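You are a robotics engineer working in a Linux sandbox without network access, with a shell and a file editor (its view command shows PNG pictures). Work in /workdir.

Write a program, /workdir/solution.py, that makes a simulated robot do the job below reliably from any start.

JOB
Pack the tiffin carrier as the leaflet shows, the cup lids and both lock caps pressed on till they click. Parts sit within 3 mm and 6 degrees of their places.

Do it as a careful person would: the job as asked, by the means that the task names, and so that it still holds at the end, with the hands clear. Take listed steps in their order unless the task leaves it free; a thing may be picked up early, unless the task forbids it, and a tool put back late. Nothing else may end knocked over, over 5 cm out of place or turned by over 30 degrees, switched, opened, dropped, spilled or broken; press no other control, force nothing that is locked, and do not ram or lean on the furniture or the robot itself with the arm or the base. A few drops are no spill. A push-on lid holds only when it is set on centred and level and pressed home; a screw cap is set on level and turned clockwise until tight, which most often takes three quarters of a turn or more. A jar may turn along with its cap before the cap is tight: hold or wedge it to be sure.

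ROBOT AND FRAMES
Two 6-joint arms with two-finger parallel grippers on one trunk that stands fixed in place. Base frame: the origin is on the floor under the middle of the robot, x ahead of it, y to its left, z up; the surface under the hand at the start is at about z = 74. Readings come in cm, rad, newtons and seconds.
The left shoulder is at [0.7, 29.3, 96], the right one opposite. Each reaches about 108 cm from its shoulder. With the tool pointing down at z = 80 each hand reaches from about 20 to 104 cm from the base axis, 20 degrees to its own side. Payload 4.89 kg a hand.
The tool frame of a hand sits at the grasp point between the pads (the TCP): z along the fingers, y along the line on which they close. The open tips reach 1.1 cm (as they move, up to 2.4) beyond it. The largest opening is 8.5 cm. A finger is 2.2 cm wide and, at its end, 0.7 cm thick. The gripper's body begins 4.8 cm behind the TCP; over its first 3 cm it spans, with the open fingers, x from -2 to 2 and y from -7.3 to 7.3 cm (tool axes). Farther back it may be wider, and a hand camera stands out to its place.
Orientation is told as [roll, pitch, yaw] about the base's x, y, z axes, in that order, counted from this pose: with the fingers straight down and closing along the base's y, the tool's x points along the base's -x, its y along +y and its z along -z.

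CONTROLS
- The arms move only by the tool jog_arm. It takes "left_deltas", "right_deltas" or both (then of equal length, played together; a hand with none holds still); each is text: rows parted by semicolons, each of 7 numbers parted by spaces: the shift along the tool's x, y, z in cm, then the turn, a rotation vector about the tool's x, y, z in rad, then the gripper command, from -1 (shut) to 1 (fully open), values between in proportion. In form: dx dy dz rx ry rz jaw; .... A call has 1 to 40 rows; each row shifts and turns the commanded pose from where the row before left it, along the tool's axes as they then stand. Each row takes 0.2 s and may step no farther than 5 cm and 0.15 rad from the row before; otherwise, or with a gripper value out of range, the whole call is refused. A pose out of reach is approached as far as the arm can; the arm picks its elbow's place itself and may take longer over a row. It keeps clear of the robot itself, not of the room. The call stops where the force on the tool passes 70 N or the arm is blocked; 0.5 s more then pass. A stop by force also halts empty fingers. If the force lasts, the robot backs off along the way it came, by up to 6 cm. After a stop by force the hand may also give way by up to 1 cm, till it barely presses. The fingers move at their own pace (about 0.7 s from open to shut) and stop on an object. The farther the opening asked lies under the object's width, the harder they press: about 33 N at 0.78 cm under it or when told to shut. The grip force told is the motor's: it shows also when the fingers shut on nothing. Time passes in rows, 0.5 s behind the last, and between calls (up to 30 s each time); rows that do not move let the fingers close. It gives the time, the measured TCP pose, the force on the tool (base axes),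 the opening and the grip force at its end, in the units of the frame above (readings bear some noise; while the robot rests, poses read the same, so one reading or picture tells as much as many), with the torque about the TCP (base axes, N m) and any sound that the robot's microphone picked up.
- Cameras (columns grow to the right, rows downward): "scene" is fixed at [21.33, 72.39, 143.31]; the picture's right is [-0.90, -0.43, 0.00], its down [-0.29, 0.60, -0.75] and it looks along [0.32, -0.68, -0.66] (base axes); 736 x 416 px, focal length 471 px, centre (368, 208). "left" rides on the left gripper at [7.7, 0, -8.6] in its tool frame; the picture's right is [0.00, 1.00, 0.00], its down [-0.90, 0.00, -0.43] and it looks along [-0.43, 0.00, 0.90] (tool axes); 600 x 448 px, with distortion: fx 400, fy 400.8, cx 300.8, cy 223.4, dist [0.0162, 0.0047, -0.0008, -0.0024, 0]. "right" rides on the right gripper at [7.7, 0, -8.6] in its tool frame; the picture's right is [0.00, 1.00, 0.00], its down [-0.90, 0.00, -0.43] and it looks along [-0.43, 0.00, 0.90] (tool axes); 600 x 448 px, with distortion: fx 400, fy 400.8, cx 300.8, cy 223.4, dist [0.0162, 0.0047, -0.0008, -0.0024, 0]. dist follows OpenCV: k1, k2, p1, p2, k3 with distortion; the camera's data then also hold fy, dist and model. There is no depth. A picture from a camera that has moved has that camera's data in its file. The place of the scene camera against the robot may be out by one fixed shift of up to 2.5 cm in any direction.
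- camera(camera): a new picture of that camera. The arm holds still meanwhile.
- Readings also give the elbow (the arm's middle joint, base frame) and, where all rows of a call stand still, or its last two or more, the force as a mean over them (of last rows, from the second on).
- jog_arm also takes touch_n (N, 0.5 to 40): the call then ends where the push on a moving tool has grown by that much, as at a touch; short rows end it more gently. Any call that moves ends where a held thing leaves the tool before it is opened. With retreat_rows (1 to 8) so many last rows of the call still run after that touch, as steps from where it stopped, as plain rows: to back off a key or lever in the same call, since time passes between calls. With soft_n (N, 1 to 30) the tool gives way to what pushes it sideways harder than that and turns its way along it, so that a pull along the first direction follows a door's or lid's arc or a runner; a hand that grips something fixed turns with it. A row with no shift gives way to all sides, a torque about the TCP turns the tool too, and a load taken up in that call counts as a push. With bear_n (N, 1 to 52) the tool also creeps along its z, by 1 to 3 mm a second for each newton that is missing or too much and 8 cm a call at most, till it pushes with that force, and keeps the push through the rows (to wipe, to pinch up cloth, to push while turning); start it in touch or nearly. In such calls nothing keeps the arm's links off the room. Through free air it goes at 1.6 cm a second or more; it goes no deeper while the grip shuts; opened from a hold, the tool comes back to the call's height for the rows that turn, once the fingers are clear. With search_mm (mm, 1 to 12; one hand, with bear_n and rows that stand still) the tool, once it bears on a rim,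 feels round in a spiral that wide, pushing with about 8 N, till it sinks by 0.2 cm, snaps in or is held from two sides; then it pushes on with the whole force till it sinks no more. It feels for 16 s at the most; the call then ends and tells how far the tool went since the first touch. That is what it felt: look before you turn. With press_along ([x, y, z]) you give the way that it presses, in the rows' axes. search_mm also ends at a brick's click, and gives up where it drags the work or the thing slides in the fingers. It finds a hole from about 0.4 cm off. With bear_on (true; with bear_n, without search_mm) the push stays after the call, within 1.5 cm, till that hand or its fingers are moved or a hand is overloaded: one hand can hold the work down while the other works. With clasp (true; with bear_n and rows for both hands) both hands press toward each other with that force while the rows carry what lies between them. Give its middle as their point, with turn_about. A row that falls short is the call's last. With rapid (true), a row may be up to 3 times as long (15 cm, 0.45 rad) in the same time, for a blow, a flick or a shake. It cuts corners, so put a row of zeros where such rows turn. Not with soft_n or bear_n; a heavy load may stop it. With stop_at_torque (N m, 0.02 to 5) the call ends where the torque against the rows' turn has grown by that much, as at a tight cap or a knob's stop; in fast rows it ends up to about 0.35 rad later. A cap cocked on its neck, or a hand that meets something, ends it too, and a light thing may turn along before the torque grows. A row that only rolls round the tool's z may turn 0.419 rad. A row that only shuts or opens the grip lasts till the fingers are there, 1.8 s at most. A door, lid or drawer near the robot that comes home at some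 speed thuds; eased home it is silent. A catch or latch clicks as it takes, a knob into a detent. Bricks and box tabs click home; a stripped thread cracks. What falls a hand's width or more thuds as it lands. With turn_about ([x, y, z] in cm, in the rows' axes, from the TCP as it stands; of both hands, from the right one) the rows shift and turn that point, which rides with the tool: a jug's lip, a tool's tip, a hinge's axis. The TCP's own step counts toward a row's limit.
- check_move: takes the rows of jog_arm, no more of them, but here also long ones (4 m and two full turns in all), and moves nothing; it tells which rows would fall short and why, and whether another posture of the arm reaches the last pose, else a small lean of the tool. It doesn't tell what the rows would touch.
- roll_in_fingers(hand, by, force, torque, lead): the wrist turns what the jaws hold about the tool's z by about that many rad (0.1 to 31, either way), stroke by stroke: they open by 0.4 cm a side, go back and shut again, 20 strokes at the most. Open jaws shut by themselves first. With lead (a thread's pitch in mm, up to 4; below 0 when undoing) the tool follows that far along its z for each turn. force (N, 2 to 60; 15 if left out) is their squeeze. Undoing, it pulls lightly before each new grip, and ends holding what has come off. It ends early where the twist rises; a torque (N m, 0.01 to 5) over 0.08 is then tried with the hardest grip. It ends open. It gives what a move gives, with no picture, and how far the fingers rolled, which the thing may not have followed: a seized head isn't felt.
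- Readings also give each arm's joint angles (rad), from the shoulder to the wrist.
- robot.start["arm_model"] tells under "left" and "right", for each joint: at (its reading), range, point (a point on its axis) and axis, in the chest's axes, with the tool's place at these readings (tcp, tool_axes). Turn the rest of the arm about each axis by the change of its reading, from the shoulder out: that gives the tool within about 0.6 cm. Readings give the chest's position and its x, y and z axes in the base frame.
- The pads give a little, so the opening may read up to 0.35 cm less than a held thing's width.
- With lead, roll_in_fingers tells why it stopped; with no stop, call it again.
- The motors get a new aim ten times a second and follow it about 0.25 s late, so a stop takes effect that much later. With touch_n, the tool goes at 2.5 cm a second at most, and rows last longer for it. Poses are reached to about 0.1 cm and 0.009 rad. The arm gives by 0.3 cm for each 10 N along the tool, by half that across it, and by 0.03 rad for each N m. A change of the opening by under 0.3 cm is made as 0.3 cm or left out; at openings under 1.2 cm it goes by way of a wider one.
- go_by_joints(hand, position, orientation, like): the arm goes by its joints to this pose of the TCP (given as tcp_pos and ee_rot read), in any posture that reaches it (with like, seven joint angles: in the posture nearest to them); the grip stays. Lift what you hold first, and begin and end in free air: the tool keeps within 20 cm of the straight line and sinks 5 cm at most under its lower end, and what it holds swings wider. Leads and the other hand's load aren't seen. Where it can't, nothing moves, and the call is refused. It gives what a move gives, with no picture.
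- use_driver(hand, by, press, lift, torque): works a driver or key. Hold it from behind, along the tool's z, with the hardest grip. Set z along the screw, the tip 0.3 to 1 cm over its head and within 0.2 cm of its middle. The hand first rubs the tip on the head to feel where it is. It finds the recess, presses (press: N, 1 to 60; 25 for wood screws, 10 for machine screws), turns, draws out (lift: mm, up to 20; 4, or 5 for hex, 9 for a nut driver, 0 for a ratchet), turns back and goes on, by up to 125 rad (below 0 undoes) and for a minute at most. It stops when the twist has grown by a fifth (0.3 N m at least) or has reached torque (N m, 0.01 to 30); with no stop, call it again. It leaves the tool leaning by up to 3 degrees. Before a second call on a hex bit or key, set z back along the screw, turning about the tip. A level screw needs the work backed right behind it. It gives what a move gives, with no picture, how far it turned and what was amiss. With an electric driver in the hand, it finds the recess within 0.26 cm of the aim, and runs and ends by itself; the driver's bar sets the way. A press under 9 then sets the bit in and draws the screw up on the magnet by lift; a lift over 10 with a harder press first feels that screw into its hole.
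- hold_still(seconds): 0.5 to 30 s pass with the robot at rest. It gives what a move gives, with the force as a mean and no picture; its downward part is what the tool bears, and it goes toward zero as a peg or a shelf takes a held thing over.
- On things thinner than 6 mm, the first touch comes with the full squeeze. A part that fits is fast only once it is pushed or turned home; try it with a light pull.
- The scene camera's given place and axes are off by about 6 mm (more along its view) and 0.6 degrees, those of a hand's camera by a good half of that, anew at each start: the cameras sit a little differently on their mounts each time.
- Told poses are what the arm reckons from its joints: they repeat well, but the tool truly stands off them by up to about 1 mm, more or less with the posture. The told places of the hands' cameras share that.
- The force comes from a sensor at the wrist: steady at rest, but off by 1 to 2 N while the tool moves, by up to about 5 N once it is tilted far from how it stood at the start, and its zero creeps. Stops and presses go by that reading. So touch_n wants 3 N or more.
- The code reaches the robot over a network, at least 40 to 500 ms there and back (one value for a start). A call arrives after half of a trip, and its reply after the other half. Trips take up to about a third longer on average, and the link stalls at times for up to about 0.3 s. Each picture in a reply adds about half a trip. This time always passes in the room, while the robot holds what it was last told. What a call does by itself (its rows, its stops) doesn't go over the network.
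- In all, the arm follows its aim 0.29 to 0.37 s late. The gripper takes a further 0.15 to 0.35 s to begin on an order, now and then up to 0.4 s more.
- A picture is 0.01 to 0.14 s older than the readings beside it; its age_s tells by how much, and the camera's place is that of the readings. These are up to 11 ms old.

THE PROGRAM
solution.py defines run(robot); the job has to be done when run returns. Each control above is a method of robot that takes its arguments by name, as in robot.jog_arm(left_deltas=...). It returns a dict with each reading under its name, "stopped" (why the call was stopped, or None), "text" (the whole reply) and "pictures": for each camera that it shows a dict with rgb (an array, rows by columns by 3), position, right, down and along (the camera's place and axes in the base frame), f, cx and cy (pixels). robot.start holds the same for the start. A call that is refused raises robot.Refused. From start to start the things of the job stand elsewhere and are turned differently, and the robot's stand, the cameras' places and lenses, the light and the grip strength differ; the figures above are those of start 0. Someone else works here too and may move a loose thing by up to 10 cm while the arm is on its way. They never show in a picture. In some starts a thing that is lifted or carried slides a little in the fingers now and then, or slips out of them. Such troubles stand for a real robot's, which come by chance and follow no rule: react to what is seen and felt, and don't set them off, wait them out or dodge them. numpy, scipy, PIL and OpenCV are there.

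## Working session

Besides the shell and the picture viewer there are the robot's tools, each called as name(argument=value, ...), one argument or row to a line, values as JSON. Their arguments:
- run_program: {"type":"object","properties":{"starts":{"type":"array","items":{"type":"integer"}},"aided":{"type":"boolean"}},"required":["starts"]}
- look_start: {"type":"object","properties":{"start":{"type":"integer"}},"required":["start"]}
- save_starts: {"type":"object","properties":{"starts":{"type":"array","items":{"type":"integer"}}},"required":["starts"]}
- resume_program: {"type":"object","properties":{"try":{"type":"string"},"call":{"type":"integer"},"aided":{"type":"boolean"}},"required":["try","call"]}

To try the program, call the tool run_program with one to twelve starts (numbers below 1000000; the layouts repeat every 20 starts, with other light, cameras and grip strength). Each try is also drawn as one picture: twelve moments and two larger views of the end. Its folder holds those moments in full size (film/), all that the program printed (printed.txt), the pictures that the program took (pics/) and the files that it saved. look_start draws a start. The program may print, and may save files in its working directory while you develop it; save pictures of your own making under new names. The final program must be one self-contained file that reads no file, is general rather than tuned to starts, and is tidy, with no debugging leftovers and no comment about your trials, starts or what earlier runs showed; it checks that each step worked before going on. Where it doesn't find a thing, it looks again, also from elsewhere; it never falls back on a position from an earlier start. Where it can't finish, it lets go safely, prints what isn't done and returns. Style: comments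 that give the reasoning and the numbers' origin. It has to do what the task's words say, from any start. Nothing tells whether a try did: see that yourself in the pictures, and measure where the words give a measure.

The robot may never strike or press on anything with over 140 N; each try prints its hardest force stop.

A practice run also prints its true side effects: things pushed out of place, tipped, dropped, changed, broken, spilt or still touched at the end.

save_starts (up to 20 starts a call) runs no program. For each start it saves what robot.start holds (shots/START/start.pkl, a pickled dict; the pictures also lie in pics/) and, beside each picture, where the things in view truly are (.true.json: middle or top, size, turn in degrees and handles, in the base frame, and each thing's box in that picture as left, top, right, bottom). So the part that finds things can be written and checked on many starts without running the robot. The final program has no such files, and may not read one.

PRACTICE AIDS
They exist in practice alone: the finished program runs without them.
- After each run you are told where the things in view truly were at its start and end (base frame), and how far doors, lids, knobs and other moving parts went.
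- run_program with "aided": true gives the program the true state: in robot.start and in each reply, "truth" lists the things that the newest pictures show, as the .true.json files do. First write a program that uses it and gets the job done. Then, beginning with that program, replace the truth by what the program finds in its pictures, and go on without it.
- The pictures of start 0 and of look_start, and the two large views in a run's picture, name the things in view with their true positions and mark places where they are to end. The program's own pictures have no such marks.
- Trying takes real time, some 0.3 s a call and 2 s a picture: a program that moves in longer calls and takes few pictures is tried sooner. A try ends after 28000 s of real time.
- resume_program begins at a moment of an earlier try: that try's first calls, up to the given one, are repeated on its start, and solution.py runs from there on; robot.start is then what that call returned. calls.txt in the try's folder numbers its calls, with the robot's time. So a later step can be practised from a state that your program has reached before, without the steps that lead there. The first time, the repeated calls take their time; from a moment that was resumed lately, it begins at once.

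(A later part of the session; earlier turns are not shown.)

run_program(
  starts=[0,1,6,9,10,13],
  aided=true,
)

```text
start 0: the program ran to its end; ended at 1683 s after 633 calls; force stops 0; side effects: tf bail on the floor; picture: runs/023_start0/film.png
truly, at the start (base frame, cm): tiffin frame middle [69.5, -9.5, 84.4], turned -90.0 degrees; green tiffin tier middle [75.8, 35.0, 77.6], turned -22.0 degrees; cream tiffin tier middle [73.5, 9.0, 77.6], turned 0.0 degrees; pink tiffin tier middle [73.5, -28.0, 77.6], turned 0.0 degrees; dhal cup middle [60.5, 30.0, 76.5], turned -90.0 degrees; dhal cup middle [60.5, 21.5, 76.5], turned -90.0 degrees; roti parcel middle [57.5, 7.3, 76.6], turned 105.0 degrees; roti parcel middle [58.1, 43.8, 75.6], turned -123.0 degrees; vadai fritter middle [47.4, -25.7, 75.1], turned -90.0 degrees; vadai fritter middle [48.3, -41.0, 75.6], turned 12.0 degrees; vadai fritter middle [54.8, -25.1, 76.1], turned 36.0 degrees; vadai fritter middle [56.0, -40.7, 76.1], turned 155.0 degrees; tiffin cover middle [74.5, -45.3, 76.6], turned -90.0 degrees; tiffin handle middle [54.5, -9.5, 78.8], turned -90.0 degrees; orange cup lid middle [53.3, 30.0, 75.8], turned -90.0 degrees; orange cup lid middle [53.3, 21.0, 75.8], turned -90.0 degrees
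truly, at the end (base frame, cm): tiffin frame middle [69.3, -9.5, 84.4], turned -88.0 degrees; green tiffin tier middle [75.8, 35.0, 77.6], turned -22.0 degrees; cream tiffin tier middle [77.3, 1.3, 78.4], turned -169.0 degrees; pink tiffin tier middle [73.5, -28.0, 77.6], turned 0.0 degrees; dhal cup middle [56.5, 33.4, 77.4], turned -130.0 degrees; dhal cup middle [64.6, 24.1, 77.4], turned -77.0 degrees; roti parcel middle [61.4, 7.8, 76.6], turned 149.0 degrees; roti parcel middle [60.5, 18.1, 76.6], turned 154.0 degrees; vadai fritter middle [47.4, -25.7, 75.1], turned -90.0 degrees; vadai fritter middle [48.3, -41.0, 75.6], turned 12.0 degrees; vadai fritter middle [61.0, -33.8, 76.1], turned -87.0 degrees; vadai fritter middle [56.0, -40.7, 76.1], turned 155.0 degrees; tiffin cover middle [75.2, -44.7, 76.6], turned 97.0 degrees; orange cup lid middle [48.7, 15.1, 75.6], turned 56.0 degrees; orange cup lid middle [56.9, 6.1, 77.5], turned -61.0 degrees; brass lock cap middle [60.8, -52.5, 75.8], turned 117.0 degrees

start 1: the program ran to its end; ended at 1215 s after 434 calls; force stops 0; side effects: none; picture: runs/023_start1/film.png
truly, at the start (base frame, cm): tiffin frame middle [69.5, -4.5, 84.4], turned -90.0 degrees; green tiffin tier middle [80.8, 37.7, 77.6], turned -51.0 degrees; cream tiffin tier middle [72.2, 15.2, 77.6], turned 96.0 degrees; pink tiffin tier middle [73.5, -23.0, 77.6], turned 0.0 degrees; dhal cup middle [57.7, 38.9, 76.5], turned -170.0 degrees; dhal cup middle [52.8, 10.5, 76.5], turned 168.0 degrees; roti parcel middle [52.3, 21.7, 76.6], turned -180.0 degrees; roti parcel middle [60.7, 14.0, 76.6], turned -90.0 degrees; vadai fritter middle [56.3, -45.7, 76.1], turned -61.0 degrees; vadai fritter middle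 [58.7, -30.0, 76.1], turned -88.0 degrees; vadai fritter middle [60.2, -20.5, 76.1], turned -90.0 degrees; vadai fritter middle [82.5, -11.3, 76.1], turned -109.0 degrees; tiffin cover middle [74.5, -40.3, 76.6], turned -90.0 degrees; tiffin handle middle [54.5, -4.5, 78.8], turned -90.0 degrees; orange cup lid middle [49.3, 38.2, 75.4], turned -41.0 degrees; orange cup lid middle [52.9, 28.6, 75.8], turned 84.0 degrees
truly, at the end (base frame, cm): tiffin frame middle [69.5, -4.5, 84.4], turned -90.0 degrees; green tiffin tier middle [80.8, 37.8, 77.6], turned -51.0 degrees; cream tiffin tier middle [72.2, 15.2, 77.6], turned 96.0 degrees; pink tiffin tier middle [73.2, -29.2, 77.6], turned -59.0 degrees; dhal cup middle [57.7, 38.9, 76.5], turned -170.0 degrees; dhal cup middle [73.2, 30.0, 76.5], turned -104.0 degrees; roti parcel middle [52.3, 21.7, 76.6], turned -180.0 degrees; roti parcel middle [60.5, 33.2, 76.6], turned 71.0 degrees; vadai fritter middle [56.4, -45.7, 76.1], turned -61.0 degrees; vadai fritter middle [58.7, -30.0, 76.1], turned -88.0 degrees; vadai fritter middle [63.7, -21.8, 76.1], turned -66.0 degrees; vadai fritter middle [83.2, -9.9, 76.1], turned -113.0 degrees; tiffin cover middle [66.5, -41.4, 76.6], turned 44.0 degrees; tiffin handle middle [58.6, -4.5, 76.4], turned -90.0 degrees; orange cup lid middle [49.3, 38.2, 75.4], turned -41.0 degrees; orange cup lid middle [58.4, -19.8, 75.8], turned -140.0 degrees

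start 6: the program ran to its end; ended at 1851 s after 673 calls; force stops 0; side effects: none; picture: runs/023_start6/film.png
truly, at the start (base frame, cm): tiffin frame middle [79.5, 5.5, 84.4], turned -90.0 degrees; green tiffin tier middle [85.5, 43.6, 77.6], turned 53.0 degrees; cream tiffin tier middle [83.5, 24.0, 77.6], turned 0.0 degrees; pink tiffin tier middle [83.5, -13.0, 77.6], turned 0.0 degrees; dhal cup middle [63.4, 33.7, 76.5], turned 6.0 degrees; dhal cup middle [70.5, 36.5, 76.5], turned -90.0 degrees; roti parcel middle [63.5, 24.0, 76.6], turned -90.0 degrees; roti parcel middle [70.7, 24.0, 76.6], turned -90.0 degrees; vadai fritter middle [58.3, -23.2, 75.6], turned -86.0 degrees; vadai fritter middle [60.2, -33.2, 76.1], turned 160.0 degrees; vadai fritter middle [59.8, 6.3, 76.1], turned -96.0 degrees; vadai fritter middle [57.4, -4.3, 75.1], turned 37.0 degrees; tiffin cover middle [84.5, -30.3, 76.6], turned -90.0 degrees; tiffin handle middle [64.5, 5.5, 78.8], turned -90.0 degrees; orange cup lid middle [67.5, 48.4, 75.8], turned 85.0 degrees; orange cup lid middle [66.1, 58.1, 74.8], turned 83.0 degrees
truly, at the end (base frame, cm): tiffin frame middle [79.5, 5.5, 84.4], turned -90.0 degrees; green tiffin tier middle [85.5, 43.6, 77.6], turned 53.0 degrees; cream tiffin tier middle [83.5, 24.0, 77.6], turned 0.0 degrees; pink tiffin tier middle [92.1, -20.2, 78.3], turned 48.0 degrees; dhal cup middle [75.4, 31.2, 76.5], turned -147.0 degrees; roti parcel middle [66.5, -18.4, 76.6], turned -90.0 degrees; roti parcel middle [74.1, 46.1, 76.6], turned 70.0 degrees; vadai fritter middle [58.3, -23.2, 75.6], turned -86.0 degrees; vadai fritter middle [60.2, -33.2, 76.1], turned 160.0 degrees; vadai fritter middle [57.4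, -4.3, 75.1], turned 37.0 degrees; tiffin cover middle [85.9, -26.7, 76.6], turned 173.0 degrees; tiffin handle middle [68.8, 10.1, 78.8], turned -89.0 degrees; orange cup lid middle [65.8, -10.9, 77.8], turned -135.0 degrees; orange cup lid middle [62.8, -8.6, 77.9], turned -135.0 degrees; brass lock cap middle [56.6, -9.7, 74.8], turned -24.0 degrees; brass lock cap middle [74.5, -24.2, 75.8], turned -1.0 degrees

start 9: the program ran to its end; ended at 2351 s after 806 calls; force stops 0; side effects: tf cup lid1 on the floor; tf bail was dropped, not set down; tf cup1 was dropped, not set down; tf parcel0 was dropped, not set down; tf cover was dropped, not set down; picture: runs/023_start9/film.png
truly, at the start (base frame, cm): tiffin frame middle [75.8, 13.4, 84.4], turned 0.0 degrees; green tiffin tier middle [83.4, 51.1, 77.6], turned 116.0 degrees; cream tiffin tier middle [78.5, 29.0, 77.6], turned 0.0 degrees; pink tiffin tier middle [78.5, -8.0, 77.6], turned 0.0 degrees; dhal cup middle [65.5, 50.0, 76.5], turned -90.0 degrees; dhal cup middle [65.5, 41.5, 76.5], turned -90.0 degrees; roti parcel middle [53.4, 27.4, 76.4], turned 78.0 degrees; roti parcel middle [65.7, 29.0, 76.6], turned -90.0 degrees; vadai fritter middle [53.7, 7.9, 75.7], turned -17.0 degrees; vadai fritter middle [52.5, -29.5, 75.3], turned -133.0 degrees; vadai fritter middle [60.9, -27.6, 76.1], turned -108.0 degrees; vadai fritter middle [55.2, -11.6, 76.1], turned 166.0 degrees; tiffin cover middle [79.5, -25.3, 76.6], turned -90.0 degrees; tiffin handle middle [59.5, 10.5, 78.8], turned -90.0 degrees; orange cup lid middle [56.3, 53.8, 75.6], turned 9.0 degrees; orange cup lid middle [54.8, 43.5, 75.8], turned 155.0 degrees
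truly, at the end (base frame, cm): tiffin frame middle [75.8, 13.4, 84.4], turned 0.0 degrees; green tiffin tier middle [83.4, 51.1, 77.6], turned 116.0 degrees; cream tiffin tier middle [76.3, 35.1, 77.6], turned 0.0 degrees; pink tiffin tier middle [78.5, -8.1, 77.6], turned 0.0 degrees; dhal cup middle [61.9, 19.1, 77.1], turned 99.0 degrees; dhal cup middle [65.2, 37.7, 76.5], turned -102.0 degrees; roti parcel middle [61.7, 31.3, 76.6], turned 106.0 degrees; roti parcel middle [76.9, 37.8, 78.3], turned 170.0 degrees; vadai fritter middle [53.7, 7.9, 75.7], turned -17.0 degrees; vadai fritter middle [52.5, -29.5, 75.3], turned -133.0 degrees; vadai fritter middle [60.9, -27.6, 76.1], turned -108.0 degrees; vadai fritter middle [62.9, -20.3, 76.1], turned 64.0 degrees; tiffin cover middle [78.1, -28.9, 76.6], turned -126.0 degrees; tiffin handle middle [65.0, -0.2, 75.9], turned -177.0 degrees; orange cup lid middle [63.5, 6.7, 75.8], turned -147.0 degrees; orange cup lid middle [119.8, -101.0, 0.8], turned 69.0 degrees

start 10: the program ran to its end; ended at 2051 s after 621 calls; force stops 0; side effects: none; picture: runs/023_start10/film.png
truly, at the start (base frame, cm): tiffin frame middle [63.5, -9.9, 84.4], turned -90.0 degrees; green tiffin tier middle [73.1, 31.2, 77.6], turned 41.0 degrees; cream tiffin tier middle [67.6, 8.6, 77.6], turned 0.0 degrees; pink tiffin tier middle [67.5, -28.4, 77.6], turned 0.0 degrees; dhal cup middle [54.6, 29.6, 76.5], turned -90.0 degrees; dhal cup middle [49.1, 40.0, 75.5], turned -168.0 degrees; roti parcel middle [46.4, 4.3, 76.6], turned 176.0 degrees; roti parcel middle [54.8, 8.6, 76.6], turned -90.0 degrees; vadai fritter middle [46.3, -39.3, 76.1], turned 165.0 degrees; vadai fritter middle [75.4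, -14.4, 76.1], turned -29.0 degrees; vadai fritter middle [42.4, -11.0, 75.6], turned 140.0 degrees; vadai fritter middle [50.5, -28.1, 76.1], turned 134.0 degrees; tiffin cover middle [68.5, -45.7, 76.6], turned -90.0 degrees; tiffin handle middle [48.5, -9.9, 78.8], turned -90.0 degrees; orange cup lid middle [46.3, 11.8, 75.8], turned -174.0 degrees; orange cup lid middle [52.5, 20.8, 75.8], turned -143.0 degrees
truly, at the end (base frame, cm): tiffin frame middle [63.5, -9.9, 84.4], turned -90.0 degrees; green tiffin tier middle [73.3, 31.2, 77.6], turned 42.0 degrees; cream tiffin tier middle [67.6, 8.6, 77.6], turned 0.0 degrees; pink tiffin tier middle [60.7, -28.9, 77.6], turned 33.0 degrees; dhal cup middle [55.6, 30.4, 77.3], turned -5.0 degrees; dhal cup middle [62.5, 28.5, 76.5], turned 138.0 degrees; roti parcel middle [53.3, -50.0, 76.6], turned 135.0 degrees; vadai fritter middle [46.3, -39.3, 76.1], turned 165.0 degrees; vadai fritter middle [84.9, -3.7, 76.1], turned 53.0 degrees; vadai fritter middle [42.4, -11.0, 75.6], turned 140.0 degrees; vadai fritter middle [50.5, -28.1, 76.1], turned 134.0 degrees; tiffin cover middle [69.4, -45.1, 76.6], turned 84.0 degrees; tiffin handle middle [51.9, -14.6, 75.9], turned -99.0 degrees; orange cup lid middle [47.1, 12.5, 75.8], turned 78.0 degrees; orange cup lid middle [47.1, 3.3, 75.8], turned 63.0 degrees; brass lock cap middle [54.1, 5.6, 76.0], turned 113.0 degrees

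start 13: the program ran to its end; ended at 1536 s after 574 calls; force stops 0; side effects: tf vadai2 on the floor; tf bail was dropped, not set down; tf cover was dropped, not set down; tf parcel1 was dropped, not set down; tf parcel0 was dropped, not set down; picture: runs/023_start13/film.png
truly, at the start (base frame, cm): tiffin frame middle [79.5, 5.5, 84.4], turned -90.0 degrees; green tiffin tier middle [83.5, 41.0, 77.6], turned 0.0 degrees; cream tiffin tier middle [83.5, 24.0, 77.6], turned 0.0 degrees; pink tiffin tier middle [83.5, -13.0, 77.6], turned 0.0 degrees; dhal cup middle [70.5, 45.0, 76.5], turned -90.0 degrees; dhal cup middle [71.8, 54.9, 75.5], turned 47.0 degrees; roti parcel middle [57.6, 26.2, 76.1], turned 92.0 degrees; roti parcel middle [70.7, 24.0, 76.6], turned -90.0 degrees; vadai fritter middle [70.1, -22.9, 76.1], turned -86.0 degrees; vadai fritter middle [70.0, -8.1, 76.1], turned 65.0 degrees; vadai fritter middle [58.7, 13.8, 75.7], turned -92.0 degrees; vadai fritter middle [62.0, -24.1, 76.1], turned -74.0 degrees; tiffin cover middle [84.5, -30.3, 76.6], turned -90.0 degrees; tiffin handle middle [64.5, 5.5, 78.8], turned -90.0 degrees; orange cup lid middle [63.2, 51.8, 75.3], turned 97.0 degrees; orange cup lid middle [63.4, 40.5, 75.8], turned 0.0 degrees
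truly, at the end (base frame, cm): tiffin frame middle [79.5, 5.5, 84.4], turned -90.0 degrees; green tiffin tier middle [80.1, 57.5, 78.1], turned 36.0 degrees; cream tiffin tier middle [83.5, 24.0, 77.6], turned 0.0 degrees; pink tiffin tier middle [83.5, -13.0, 77.6], turned 0.0 degrees; dhal cup middle [64.9, 33.0, 77.3], turned 42.0 degrees; dhal cup middle [71.8, 55.0, 75.5], turned 47.0 degrees; roti parcel middle [68.9, 41.7, 76.6], turned 126.0 degrees; roti parcel middle [70.5, 27.0, 76.6], turned 32.0 degrees; vadai fritter middle [70.1, -22.9, 76.1], turned -86.0 degrees; vadai fritter middle [72.0, -8.7, 76.1], turned 66.0 degrees; vadai fritter middle [32.7, 15.9, 1.1], turned -3.0 degrees; vadai fritter middle [62.0, -24.1, 76.1], turned -74.0 degrees; tiffin cover middle [90.6, -32.7, 76.6], turned 43.0 degrees; tiffin handle middle [68.7, 1.5, 78.8], turned -43.0 degrees; orange cup lid middle [71.8, 16.1, 75.8], turned 129.0 degrees; orange cup lid middle [62.9, -10.9, 75.8], turned 160.0 degrees
```

```bash
cd /workdir; for n in 0 1 6 9 10 13; do echo "== $n"; grep -E "LANDED|RECOVERED|LOST|setback| way |no drop|no pick|carry (l|r)" runs/023_start$n/log.txt | sed -E 's/ [0-9]+s\]/]/; s/cost.* lean/lean/; s/ to \[.*//; s/ +/ /g; s/true \(\[[^]]*\], ([0-9]+)\)/t\1/; s/\(\[([^]]*)\], ([0-9]+), .*/\1 t\2/; s/setback//; s/carry //' | tr '\n' ' ' | sed -E 's/(\[[0-9]+\] LANDED)/\n\1/g' | cut -c1-420; echo; done
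```

```text
== 0

[68] LANDED dhal cup 64.6, 24.1, 77.4 t86 
[93] LANDED cup lid 59.9, 10.5, 77.8 t121 [113]  the cup lid was not where it was expected [117] way 1 t121 [117] left lean 13,47 [143]  the cup lid was not where it was expected [180]  the cup lid was not where it was expected [185] way 2 t180 [185] left lean 45,47 [236]  the cup lid was not where it was expected [241] way 2 t180 [241] left lean 45,47 [259] way 2 t162 [259] left lean 45,47 [262]  the cup lid is no l
[278] LANDED roti parcel 61.3, 7.8, 76.6 t0 [290]  the roti parcel was not where it was expected [294] way 0 t0 [294] RECOVERED roti parcel 0 
[311] LANDED handle 78.2, 14.0, 0.9 t90 [311] test  the right hand finds no place to look from 
[328] LANDED dhal cup 56.5, 33.4, 77.4 t86 
[352] LANDED cup lid 70.8, 19.1, 75.8 t180 [372]  the cup lid was not where it was expected [376] way 2 t180 [376] right lean 45,45 [401] way 1 t139 [401] right lean 13,45 [405]  the cup lid is no longer under the hand [410] way 2 t139 [410] left lean 5,45 [432] way 1 t134 [432] left lean 23,45 [435]  the cup lid is no longer under the hand [439] way 1 t134 [439] left lean 20,45 [442]  the cup lid is no longer under 
[462] LANDED roti parcel 60.5, 18.1, 76.6 t0 [474]  the roti parcel was not where it was expected [478] way 0 t0 [478] RECOVERED roti parcel 0 
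[496] LANDED cover 75.2, -44.7, 76.6 t0 [500] way 0 t0 [500] RECOVERED cover 0 
[532] LANDED vadai 61.0, -33.8, 76.1 t0 [536] way 0 t0 [536] RECOVERED vadai 0 
[554] LANDED lock cap None [566]  the lock cap was not where it was expected [572] way 0 true None [572] RECOVERED lock cap None 
[590] LANDED cream tier 77.3, 1.3, 78.4 t8 [627]  the cream tier was not where it was expected [632] way 0 t8 [632] RECOVERED cream tier 8 

== 1
[62] test  the dhal cup slipped out of the fingers 
[81] LANDED cup lid 59.4, 24.7, 75.8 t180 [101]  the cup lid was not where it was expected [105] way 2 t180 [105] right lean 24,67 [124]  the right arm was stopped: stopped in row 2 (right hand): the arm was blocked (arm near the robot's body); the commanded pose is now the measured one [198]  the cup lid was not where it was expected [204] way 0 t14 [204]  no hand can bring the cup lid to its place [210] way 0 t14 [
[266] LANDED dhal cup 73.2, 30.0, 76.5 t180 [278] no pick 
[295] LANDED roti parcel 60.5, 33.2, 76.6 t0 [299] way 2 t0 [299] left lean 24,50 [302]  the roti parcel is no longer under the hand [306] way 0 t0 [306] RECOVERED roti parcel 0 
[324] LANDED cover 66.5, -41.4, 76.6 t0 [328] way 0 t0 [328] RECOVERED cover 0 
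[359] LANDED vadai 63.7, -21.8, 76.1 t0 [363] way 0 t0 [363] RECOVERED vadai 0 
[382] LANDED lock cap None [395]  the lock cap was not where it was expected [401] way 0 true None [401] RECOVERED lock cap None 
[417] LANDED pink tier 73.2, -29.2, 77.6 t0 [429]  the pink tier was not where it was expected [433] way 0 t0 [433] RECOVERED pink tier 0 

== 6

[67] LANDED dhal cup 75.3, 31.1, 76.5 t0 [71] way 0 t0 [71] RECOVERED dhal cup 0 
[87] LANDED cup lid 67.0, 40.0, 75.8 t180 [107]  the cup lid was not where it was expected [111] way 2 t180 [111] left lean 45,47 [131] way 2 t180 [131]  no hand can bring the cup lid to its place [135] way 2 t180 [135] left lean 45,47 [155] way 2 t180 [155] left lean 45,47 [183]  the cup lid was not where it was expected [187] way 2 t180 [187] left lean 45,47 [212] way 2 t180 [212] left lean 45,47 [227] NOT RECOVERE
[244] LANDED roti parcel 74.1, 46.1, 76.6 t0 [256]  the roti parcel was not where it was expected [260] way 0 t0 [260] RECOVERED roti parcel 0 
[277] LANDED handle 74.6, 27.1, 79.2 t53 [297]  the handle was not where it was expected [301] way 1 t53 [301] left lean 23,30 [320] way 0 t0 [320] RECOVERED handle 0 
[336] LANDED dhal cup 109.9, 75.5, 76.4 t86 
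[360] LANDED cup lid 60.9, 43.1, 75.8 t180 [380]  the cup lid was not where it was expected [384] way 2 t180 [384] right lean 45,45 [404] way 1 t90 [404] right lean 45,45 [422] way 1 t90 [422] right lean 45,45 [425]  the cup lid is no longer under the hand [429] way 1 t90 [429] right lean 45,45 [432]  the cup lid is no longer under the hand [436] way 1 t90 [436] right lean 45,45 [439]  the cup lid is no longer under 
[472] LANDED roti parcel 71.3, 24.7, 77.0 t90 [492]  the roti parcel was not where it was expected [496] way 2 t90 [496] left lean 0,50 [516] way 0 t180 [516] RECOVERED roti parcel 180 
[532] LANDED cover 86.0, -26.3, 76.6 t0 [536] way 0 t0 [536] RECOVERED cover 0 
[573] LANDED vadai 67.0, 26.9, 76.1 t0 [577] way 0 t0 [577] RECOVERED vadai 0 
[596] LANDED lock cap None [608]  the lock cap was not where it was expected [614] way 0 true None [614] RECOVERED lock cap None 
[630] LANDED pink tier 92.1, -20.2, 78.3 t9 [668]  the pink tier was not where it was expected [672] way 0 t9 [672] RECOVERED pink tier 9 

== 9

[67] LANDED dhal cup 65.2, 37.7, 76.5 t0 [71] way 0 t0 [71] RECOVERED dhal cup 0 
[88] LANDED cup lid 69.0, 2.8, 76.7 t158 [110]  the cup lid was not where it was expected [115] way 2 t158 [115] right lean 5,67 [143]  the cup lid was not where it was expected [147] way 2 t180 [147] left lean 45,47 [175]  the cup lid was not where it was expected [179] way 2 t180 [179] left lean 45,47 [208]  the cup lid was not where it was expected [212] way 2 t180 [212] left lean 45,47 [227] NOT RECOVERED cup lid
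[243] LANDED roti parcel 76.9, 37.9, 78.3 t69 [263]  the roti parcel was not where it was expected [267] way 2 t69 [267] left lean 22,50 [275] ! pick the fingers met something on their way to the roti parcel [275] ! the fingers met something on their way to the roti parcel [275]  the fingers met something on their way to the roti parcel [279] way 2 t69 [279] left lean 22,50 [282]  the roti parcel is no longer under t
[351] LANDED handle 65.0, -0.2, 75.9 t90 [372]  the handle was not where it was expected [377] way 1 t90 [377]  no hand can bring the handle to its place [381] way 1 t90 [381]  no hand can bring the handle to its place [385] way 1 t90 [385]  no hand can bring the handle to its place [389] way 1 t90 [389]  no hand can bring the handle to its place [393] way 1 t90 [393]  no hand can bring the handle to its place [397] 
[417] LANDED dhal cup 61.9, 19.1, 77.1 t164 
[442] LANDED cup lid 62.8, 32.7, 75.8 t180 [462]  the cup lid was not where it was expected [466] way 2 t180 [466] left lean 45,45 [474] ! pick the fingers met something on their way to the cup lid [474] ! the fingers met something on their way to the cup lid [474]  the fingers met something on their way to the cup lid [478] way 2 t180 [478] right lean 24,66 [499] way 2 t180 [499] right lean 45,45 [523] way 2 t180 [5
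[605] LANDED roti parcel 61.7, 31.3, 76.6 t0 [617]  the roti parcel was not where it was expected [621] way 0 t0 [621] RECOVERED roti parcel 0 
[638] LANDED cover 78.1, -28.9, 76.6 t0 [642] way 0 t0 [642] RECOVERED cover 0 
[684] LANDED vadai 62.9, -20.3, 76.1 t0 [696]  the vadai was not where it was expected [700] way 0 t0 [700] RECOVERED vadai 0 [716] ! pick the fingers met something on their way to the lock cap [716] test  the fingers met something on their way to the lock cap [805] test  a cream tier is nowhere to be seen 

== 10

[67] LANDED dhal cup 55.5, 30.4, 77.4 t86 
[91] LANDED cup lid 64.0, 17.9, 75.8 t180 [111]  the cup lid was not where it was expected [115] way 2 t180 [115] right lean 44,45 [136] way 2 t180 [136]  no hand can bring the cup lid to its place [140] way 2 t180 [140] left lean 45,45 [158] way 1 t90 [158] left lean 45,45 [176] way 0 t0 [176] RECOVERED cup lid 0 
[193] LANDED roti parcel 61.8, 22.3, 77.0 t90 [213]  the roti parcel was not where it was expected [217] way 2 t90 [217] right lean 0,50 [237] way 0 t0 [237] RECOVERED roti parcel 0 
[253] LANDED handle 51.9, -14.6, 75.9 t90 [273]  the handle was not where it was expected [285]  the handle was not where it was expected [297]  the handle was not where it was expected [310]  the handle was not where it was expected [315] way 1 t90 [315]  no hand can bring the handle to its place [319] way 1 t90 [319]  no hand can bring the handle to its place [323] way 1 t90 [323]  no hand can bring the handle to i
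[345] LANDED dhal cup 62.5, 28.5, 76.5 t180 
[369] LANDED cup lid 52.1, 25.2, 75.8 t180 [381] way 2 t180 [381] right lean 45,45 [402] way 1 t90 [402] left lean 66,24 [421] way 0 t0 [421] RECOVERED cup lid 0 
[437] LANDED roti parcel 56.8, 17.2, 76.6 t0 [441] way 0 t0 [441] RECOVERED roti parcel 0 
[459] LANDED cover 69.4, -45.1, 76.6 t0 [463] way 0 t0 [463] RECOVERED cover 0 
[501] LANDED vadai 84.9, -3.7, 76.1 t90 [547]  the vadai was not where it was expected [551] way 0 t90 [551]  no hand can bring the vadai to its place [555] way 0 t90 [555]  no hand can bring the vadai to its place [559] way 0 t90 [559]  no hand can bring the vadai to its place [563] way 0 t90 [563]  no hand can bring the vadai to its place [567] way 0 t90 [567]  no hand can bring the vadai to its place [571] way 0 t
[594] LANDED lock cap None [599] way 1 true None [599] RECOVERED lock cap None 
[616] LANDED pink tier 60.7, -28.9, 77.6 t0 [620] way 0 t0 [620] RECOVERED pink tier 0 

== 13
[63] test  the dhal cup was not where it was expected 
[80] LANDED cup lid 71.0, 41.8, 75.8 t180 [100]  the cup lid was not where it was expected [104] way 2 t180 [104] left lean 45,47 [132]  the cup lid was not where it was expected [136] way 2 t180 [136] left lean 45,47 [156] way 1 t90 [156] right lean 66,24 [174] way 0 t0 [174] RECOVERED cup lid 0 
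[191] LANDED roti parcel 70.5, 27.0, 76.6 t0 [203]  the roti parcel was not where it was expected [207] way 0 t0 [207] RECOVERED roti parcel 0 
[223] LANDED handle 64.7, -2.6, 75.9 t90 [243]  the handle was not where it was expected [248] way 1 t90 [248]  no hand can bring the handle to its place [252] way 1 t90 [252] left lean 45,45 [271] way 0 t0 [271] RECOVERED handle 0 
[288] LANDED dhal cup 64.7, 32.9, 77.4 t86 
[312] LANDED cup lid 67.0, 38.5, 75.8 t180 [332]  the cup lid was not where it was expected [336] way 2 t180 [336] left lean 45,45 [356] way 1 t90 [356] right lean 66,24 [376] way 0 t0 [376] RECOVERED cup lid 0 
[392] LANDED roti parcel 68.9, 41.7, 76.6 t0 [404]  the roti parcel was not where it was expected [408] way 0 t0 [408] RECOVERED roti parcel 0 
[425] LANDED cover 90.6, -32.7, 76.6 t0 [437]  the cover was not where it was expected [441] way 0 t0 [441] RECOVERED cover 0 
[474] LANDED vadai 72.0, -8.7, 76.1 t0 [511]  the vadai was not where it was expected [515] way 0 t0 [515] RECOVERED vadai 0 
[534] LANDED lock cap None [540] way 0 true None [540] RECOVERED lock cap None 
[557] LANDED green tier 80.1, 57.5, 78.1 t14 [569]  the green tier was not where it was expected [573] way 0 t14 [573] RECOVERED green tier 14 
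```

```bash
cd /workdir && ls && wc -l src/* && cat mk.sh && cat dev/drops.py
```

```text
bak
dev
lg.sh
mk.sh
out
pics
runs
shots
solution.py
src
start0
tools
   10 src/00_head.py
   89 src/10_geometry.py
  401 src/20_parts.py
  270 src/30_vision.py
  194 src/40_arm.py
  127 src/50_room.py
  305 src/60_bench.py
  403 src/70_job.py
 1799 total
#!/bin/sh
cd /workdir; cat src/*.py $1 > solution.py; python -c "compile(open('solution.py').read(),'s','exec')"; python -m pyflakes solution.py 2>/dev/null | head

# ---- drop test (after trace.py)
def tru(kind,near):
    c=[t for t in STATE['truth'] if TN[kind.name] in t['name']]
    return min(c,key=lambda t:length(np.array(t['centre'])-near)) if c else None
def drop_test(robot,ORDER):
    b=Packer(robot);b.survey();rng=np.random.default_rng(int(abs(b.arms[0].mount[0,3])*1e6)%100000)
    used=set()
    for kind in ORDER(rng):
        seat=[s for k,s in STEPS if k is kind][0][0];goal=b.frame.pose@seat;log('=== DROP',kind.name)
        try:
            cands=[p for p in b.loose(kind) if p not in used]
            if not cands: continue
            part=min(cands,key=lambda p:tilt_of(p.pose)+abs(p.pose[1,3])/5);arm=b.arms[int(part.pose[1,3]<0)];b.find(arm,part)
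            st=b.stances(arm,part,part.pose);gs=kind.grasps()
            i=min(range(len(gs)),key=lambda i:st[i].cost+(gs[i].cost if kind not in (CUP,LID) else abs(gs[i].cost-2)))
            plan=Plan(0,arm,part,gs[i],st[i],st[i],0)
            if st[i].tool is None: log('no pick');continue
            spots=[p for p in itertools.islice(b.free_places(part,0),300) if p[1,3]*(1 if arm.side=='left' else -1)>-5 and gap_between(p,b.frame.pose)>16 and abs(moved(inverse(b.board.pose),p[:3,3])[0])<12]
            spots=spots or [part.pose]
            b.pick(plan);room=b.room(arm);done=False
            for k in range(300):
                spot=spots[rng.integers(len(spots))];az=rng.uniform(0,360);ang=rng.uniform(*ANG.get(kind.name,(20,50)))
                P=shift(*spot[:2,3],BOARD+kind.radius*.7+rng.uniform(5,14))@turn('z',az)@turn('x',ang)@turn('z',rng.uniform(0,360))@shift(*-kind.middle)
                tool=P@inverse(arm.hold)
                if tool[2,2]<-0.3 and reachable(arm.side,tool[None],78)[0] and room.gaps(tool[None])[0]>2 and b.route(arm,tool): done=True;break
            if not done: b.unload(arm,plan.pick.opening);log('no drop pose');continue
            b.travel(arm,tool);arm.load=None;arm.grip(8.5 if kind not in TIERS else 5);log('dropped at',P[:3,3],'tilt %.0f'%ang)
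            arm.move(raised(arm.aim,5))
            part.pose=kind.resting(0,(*moved(P,kind.middle)[:2],BOARD),yaw_of(P));others=[p for p in b.parts if p is not part]
            b.view(arm,part.middle,40,lambda way,_:angle_between(way,(0,0,1)),part)
            c=[t for t in STATE['truth'] if TN[kind.name] in t['name'] and all(length(np.array(t['centre'])-p.middle)>1.2 for p in others if p.kind is kind)]
            t=c[0] if c else None;log('LANDED',kind.name,t and (t['centre'],t['tilt'],t['yaw']))
            if t and t['tilt']>40 and kind is not CAP:
                b.view_twice(arm,np.array(t['centre']),kind.distance+16,part,apart=25);b.view_twice(arm,np.array(t['centre']),kind.distance,part)
                if kind.name in NO_RECOVERY:
                    part.pose=kind.resting(0,(*t['centre'][:2],BOARD));used.add(part);continue
            for n in range(8):
                try:
                    b.search(kind);part=[p for p in b.loose(kind) if p not in others][0];arm=b.arms[int(part.pose[1,3]<0)]
                    b.find(arm,part);way=kind.rest_of(part.pose)[0];t=tru(kind,part.middle);log(' way',way,'true',t and (t['centre'],t['tilt']))
                    p=b.plan(b.arms,[part],goal)
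                    if p.cost<=TOO_HARD and (way==0 or kind is CAP): log('RECOVERED',kind.name,t and t['tilt']);used.add(part);break
                    b.carry(b.plan_relay(part,goal))
                except Setback as e:
                    log('setback',e)
                    if 'nowhere' in str(e): break
            else: log('NOT RECOVERED',kind.name)
            if b.missing(kind):
                log('LOST',kind.name);q=Part(kind,kind.resting(0,(*(t['centre'][:2] if t else (0,150)),BOARD)));b.parts.append(q);used.add(q)
        except Setback as e:
            log('test setback',e)
            for a in b.arms:
                if a.load: b.let_go(a,6,5)
    b.stand_clear()
ANG={'dhal cup':(65,95),'cup lid':(70,95),'roti parcel':(50,80),'handle':(30,60),'cover':(30,70),'lock cap':(20,90),'vadai':(40,70)}
NO_RECOVERY=('dhal cup','cover','green tier','cream tier','pink tier')
def _run(robot): drop_test(robot,lambda rng:[CUP,LID,ROTI,HANDLE,CUP,LID,ROTI,COVER,VADAI,CAP,TIERS[rng.integers(3)]])
```

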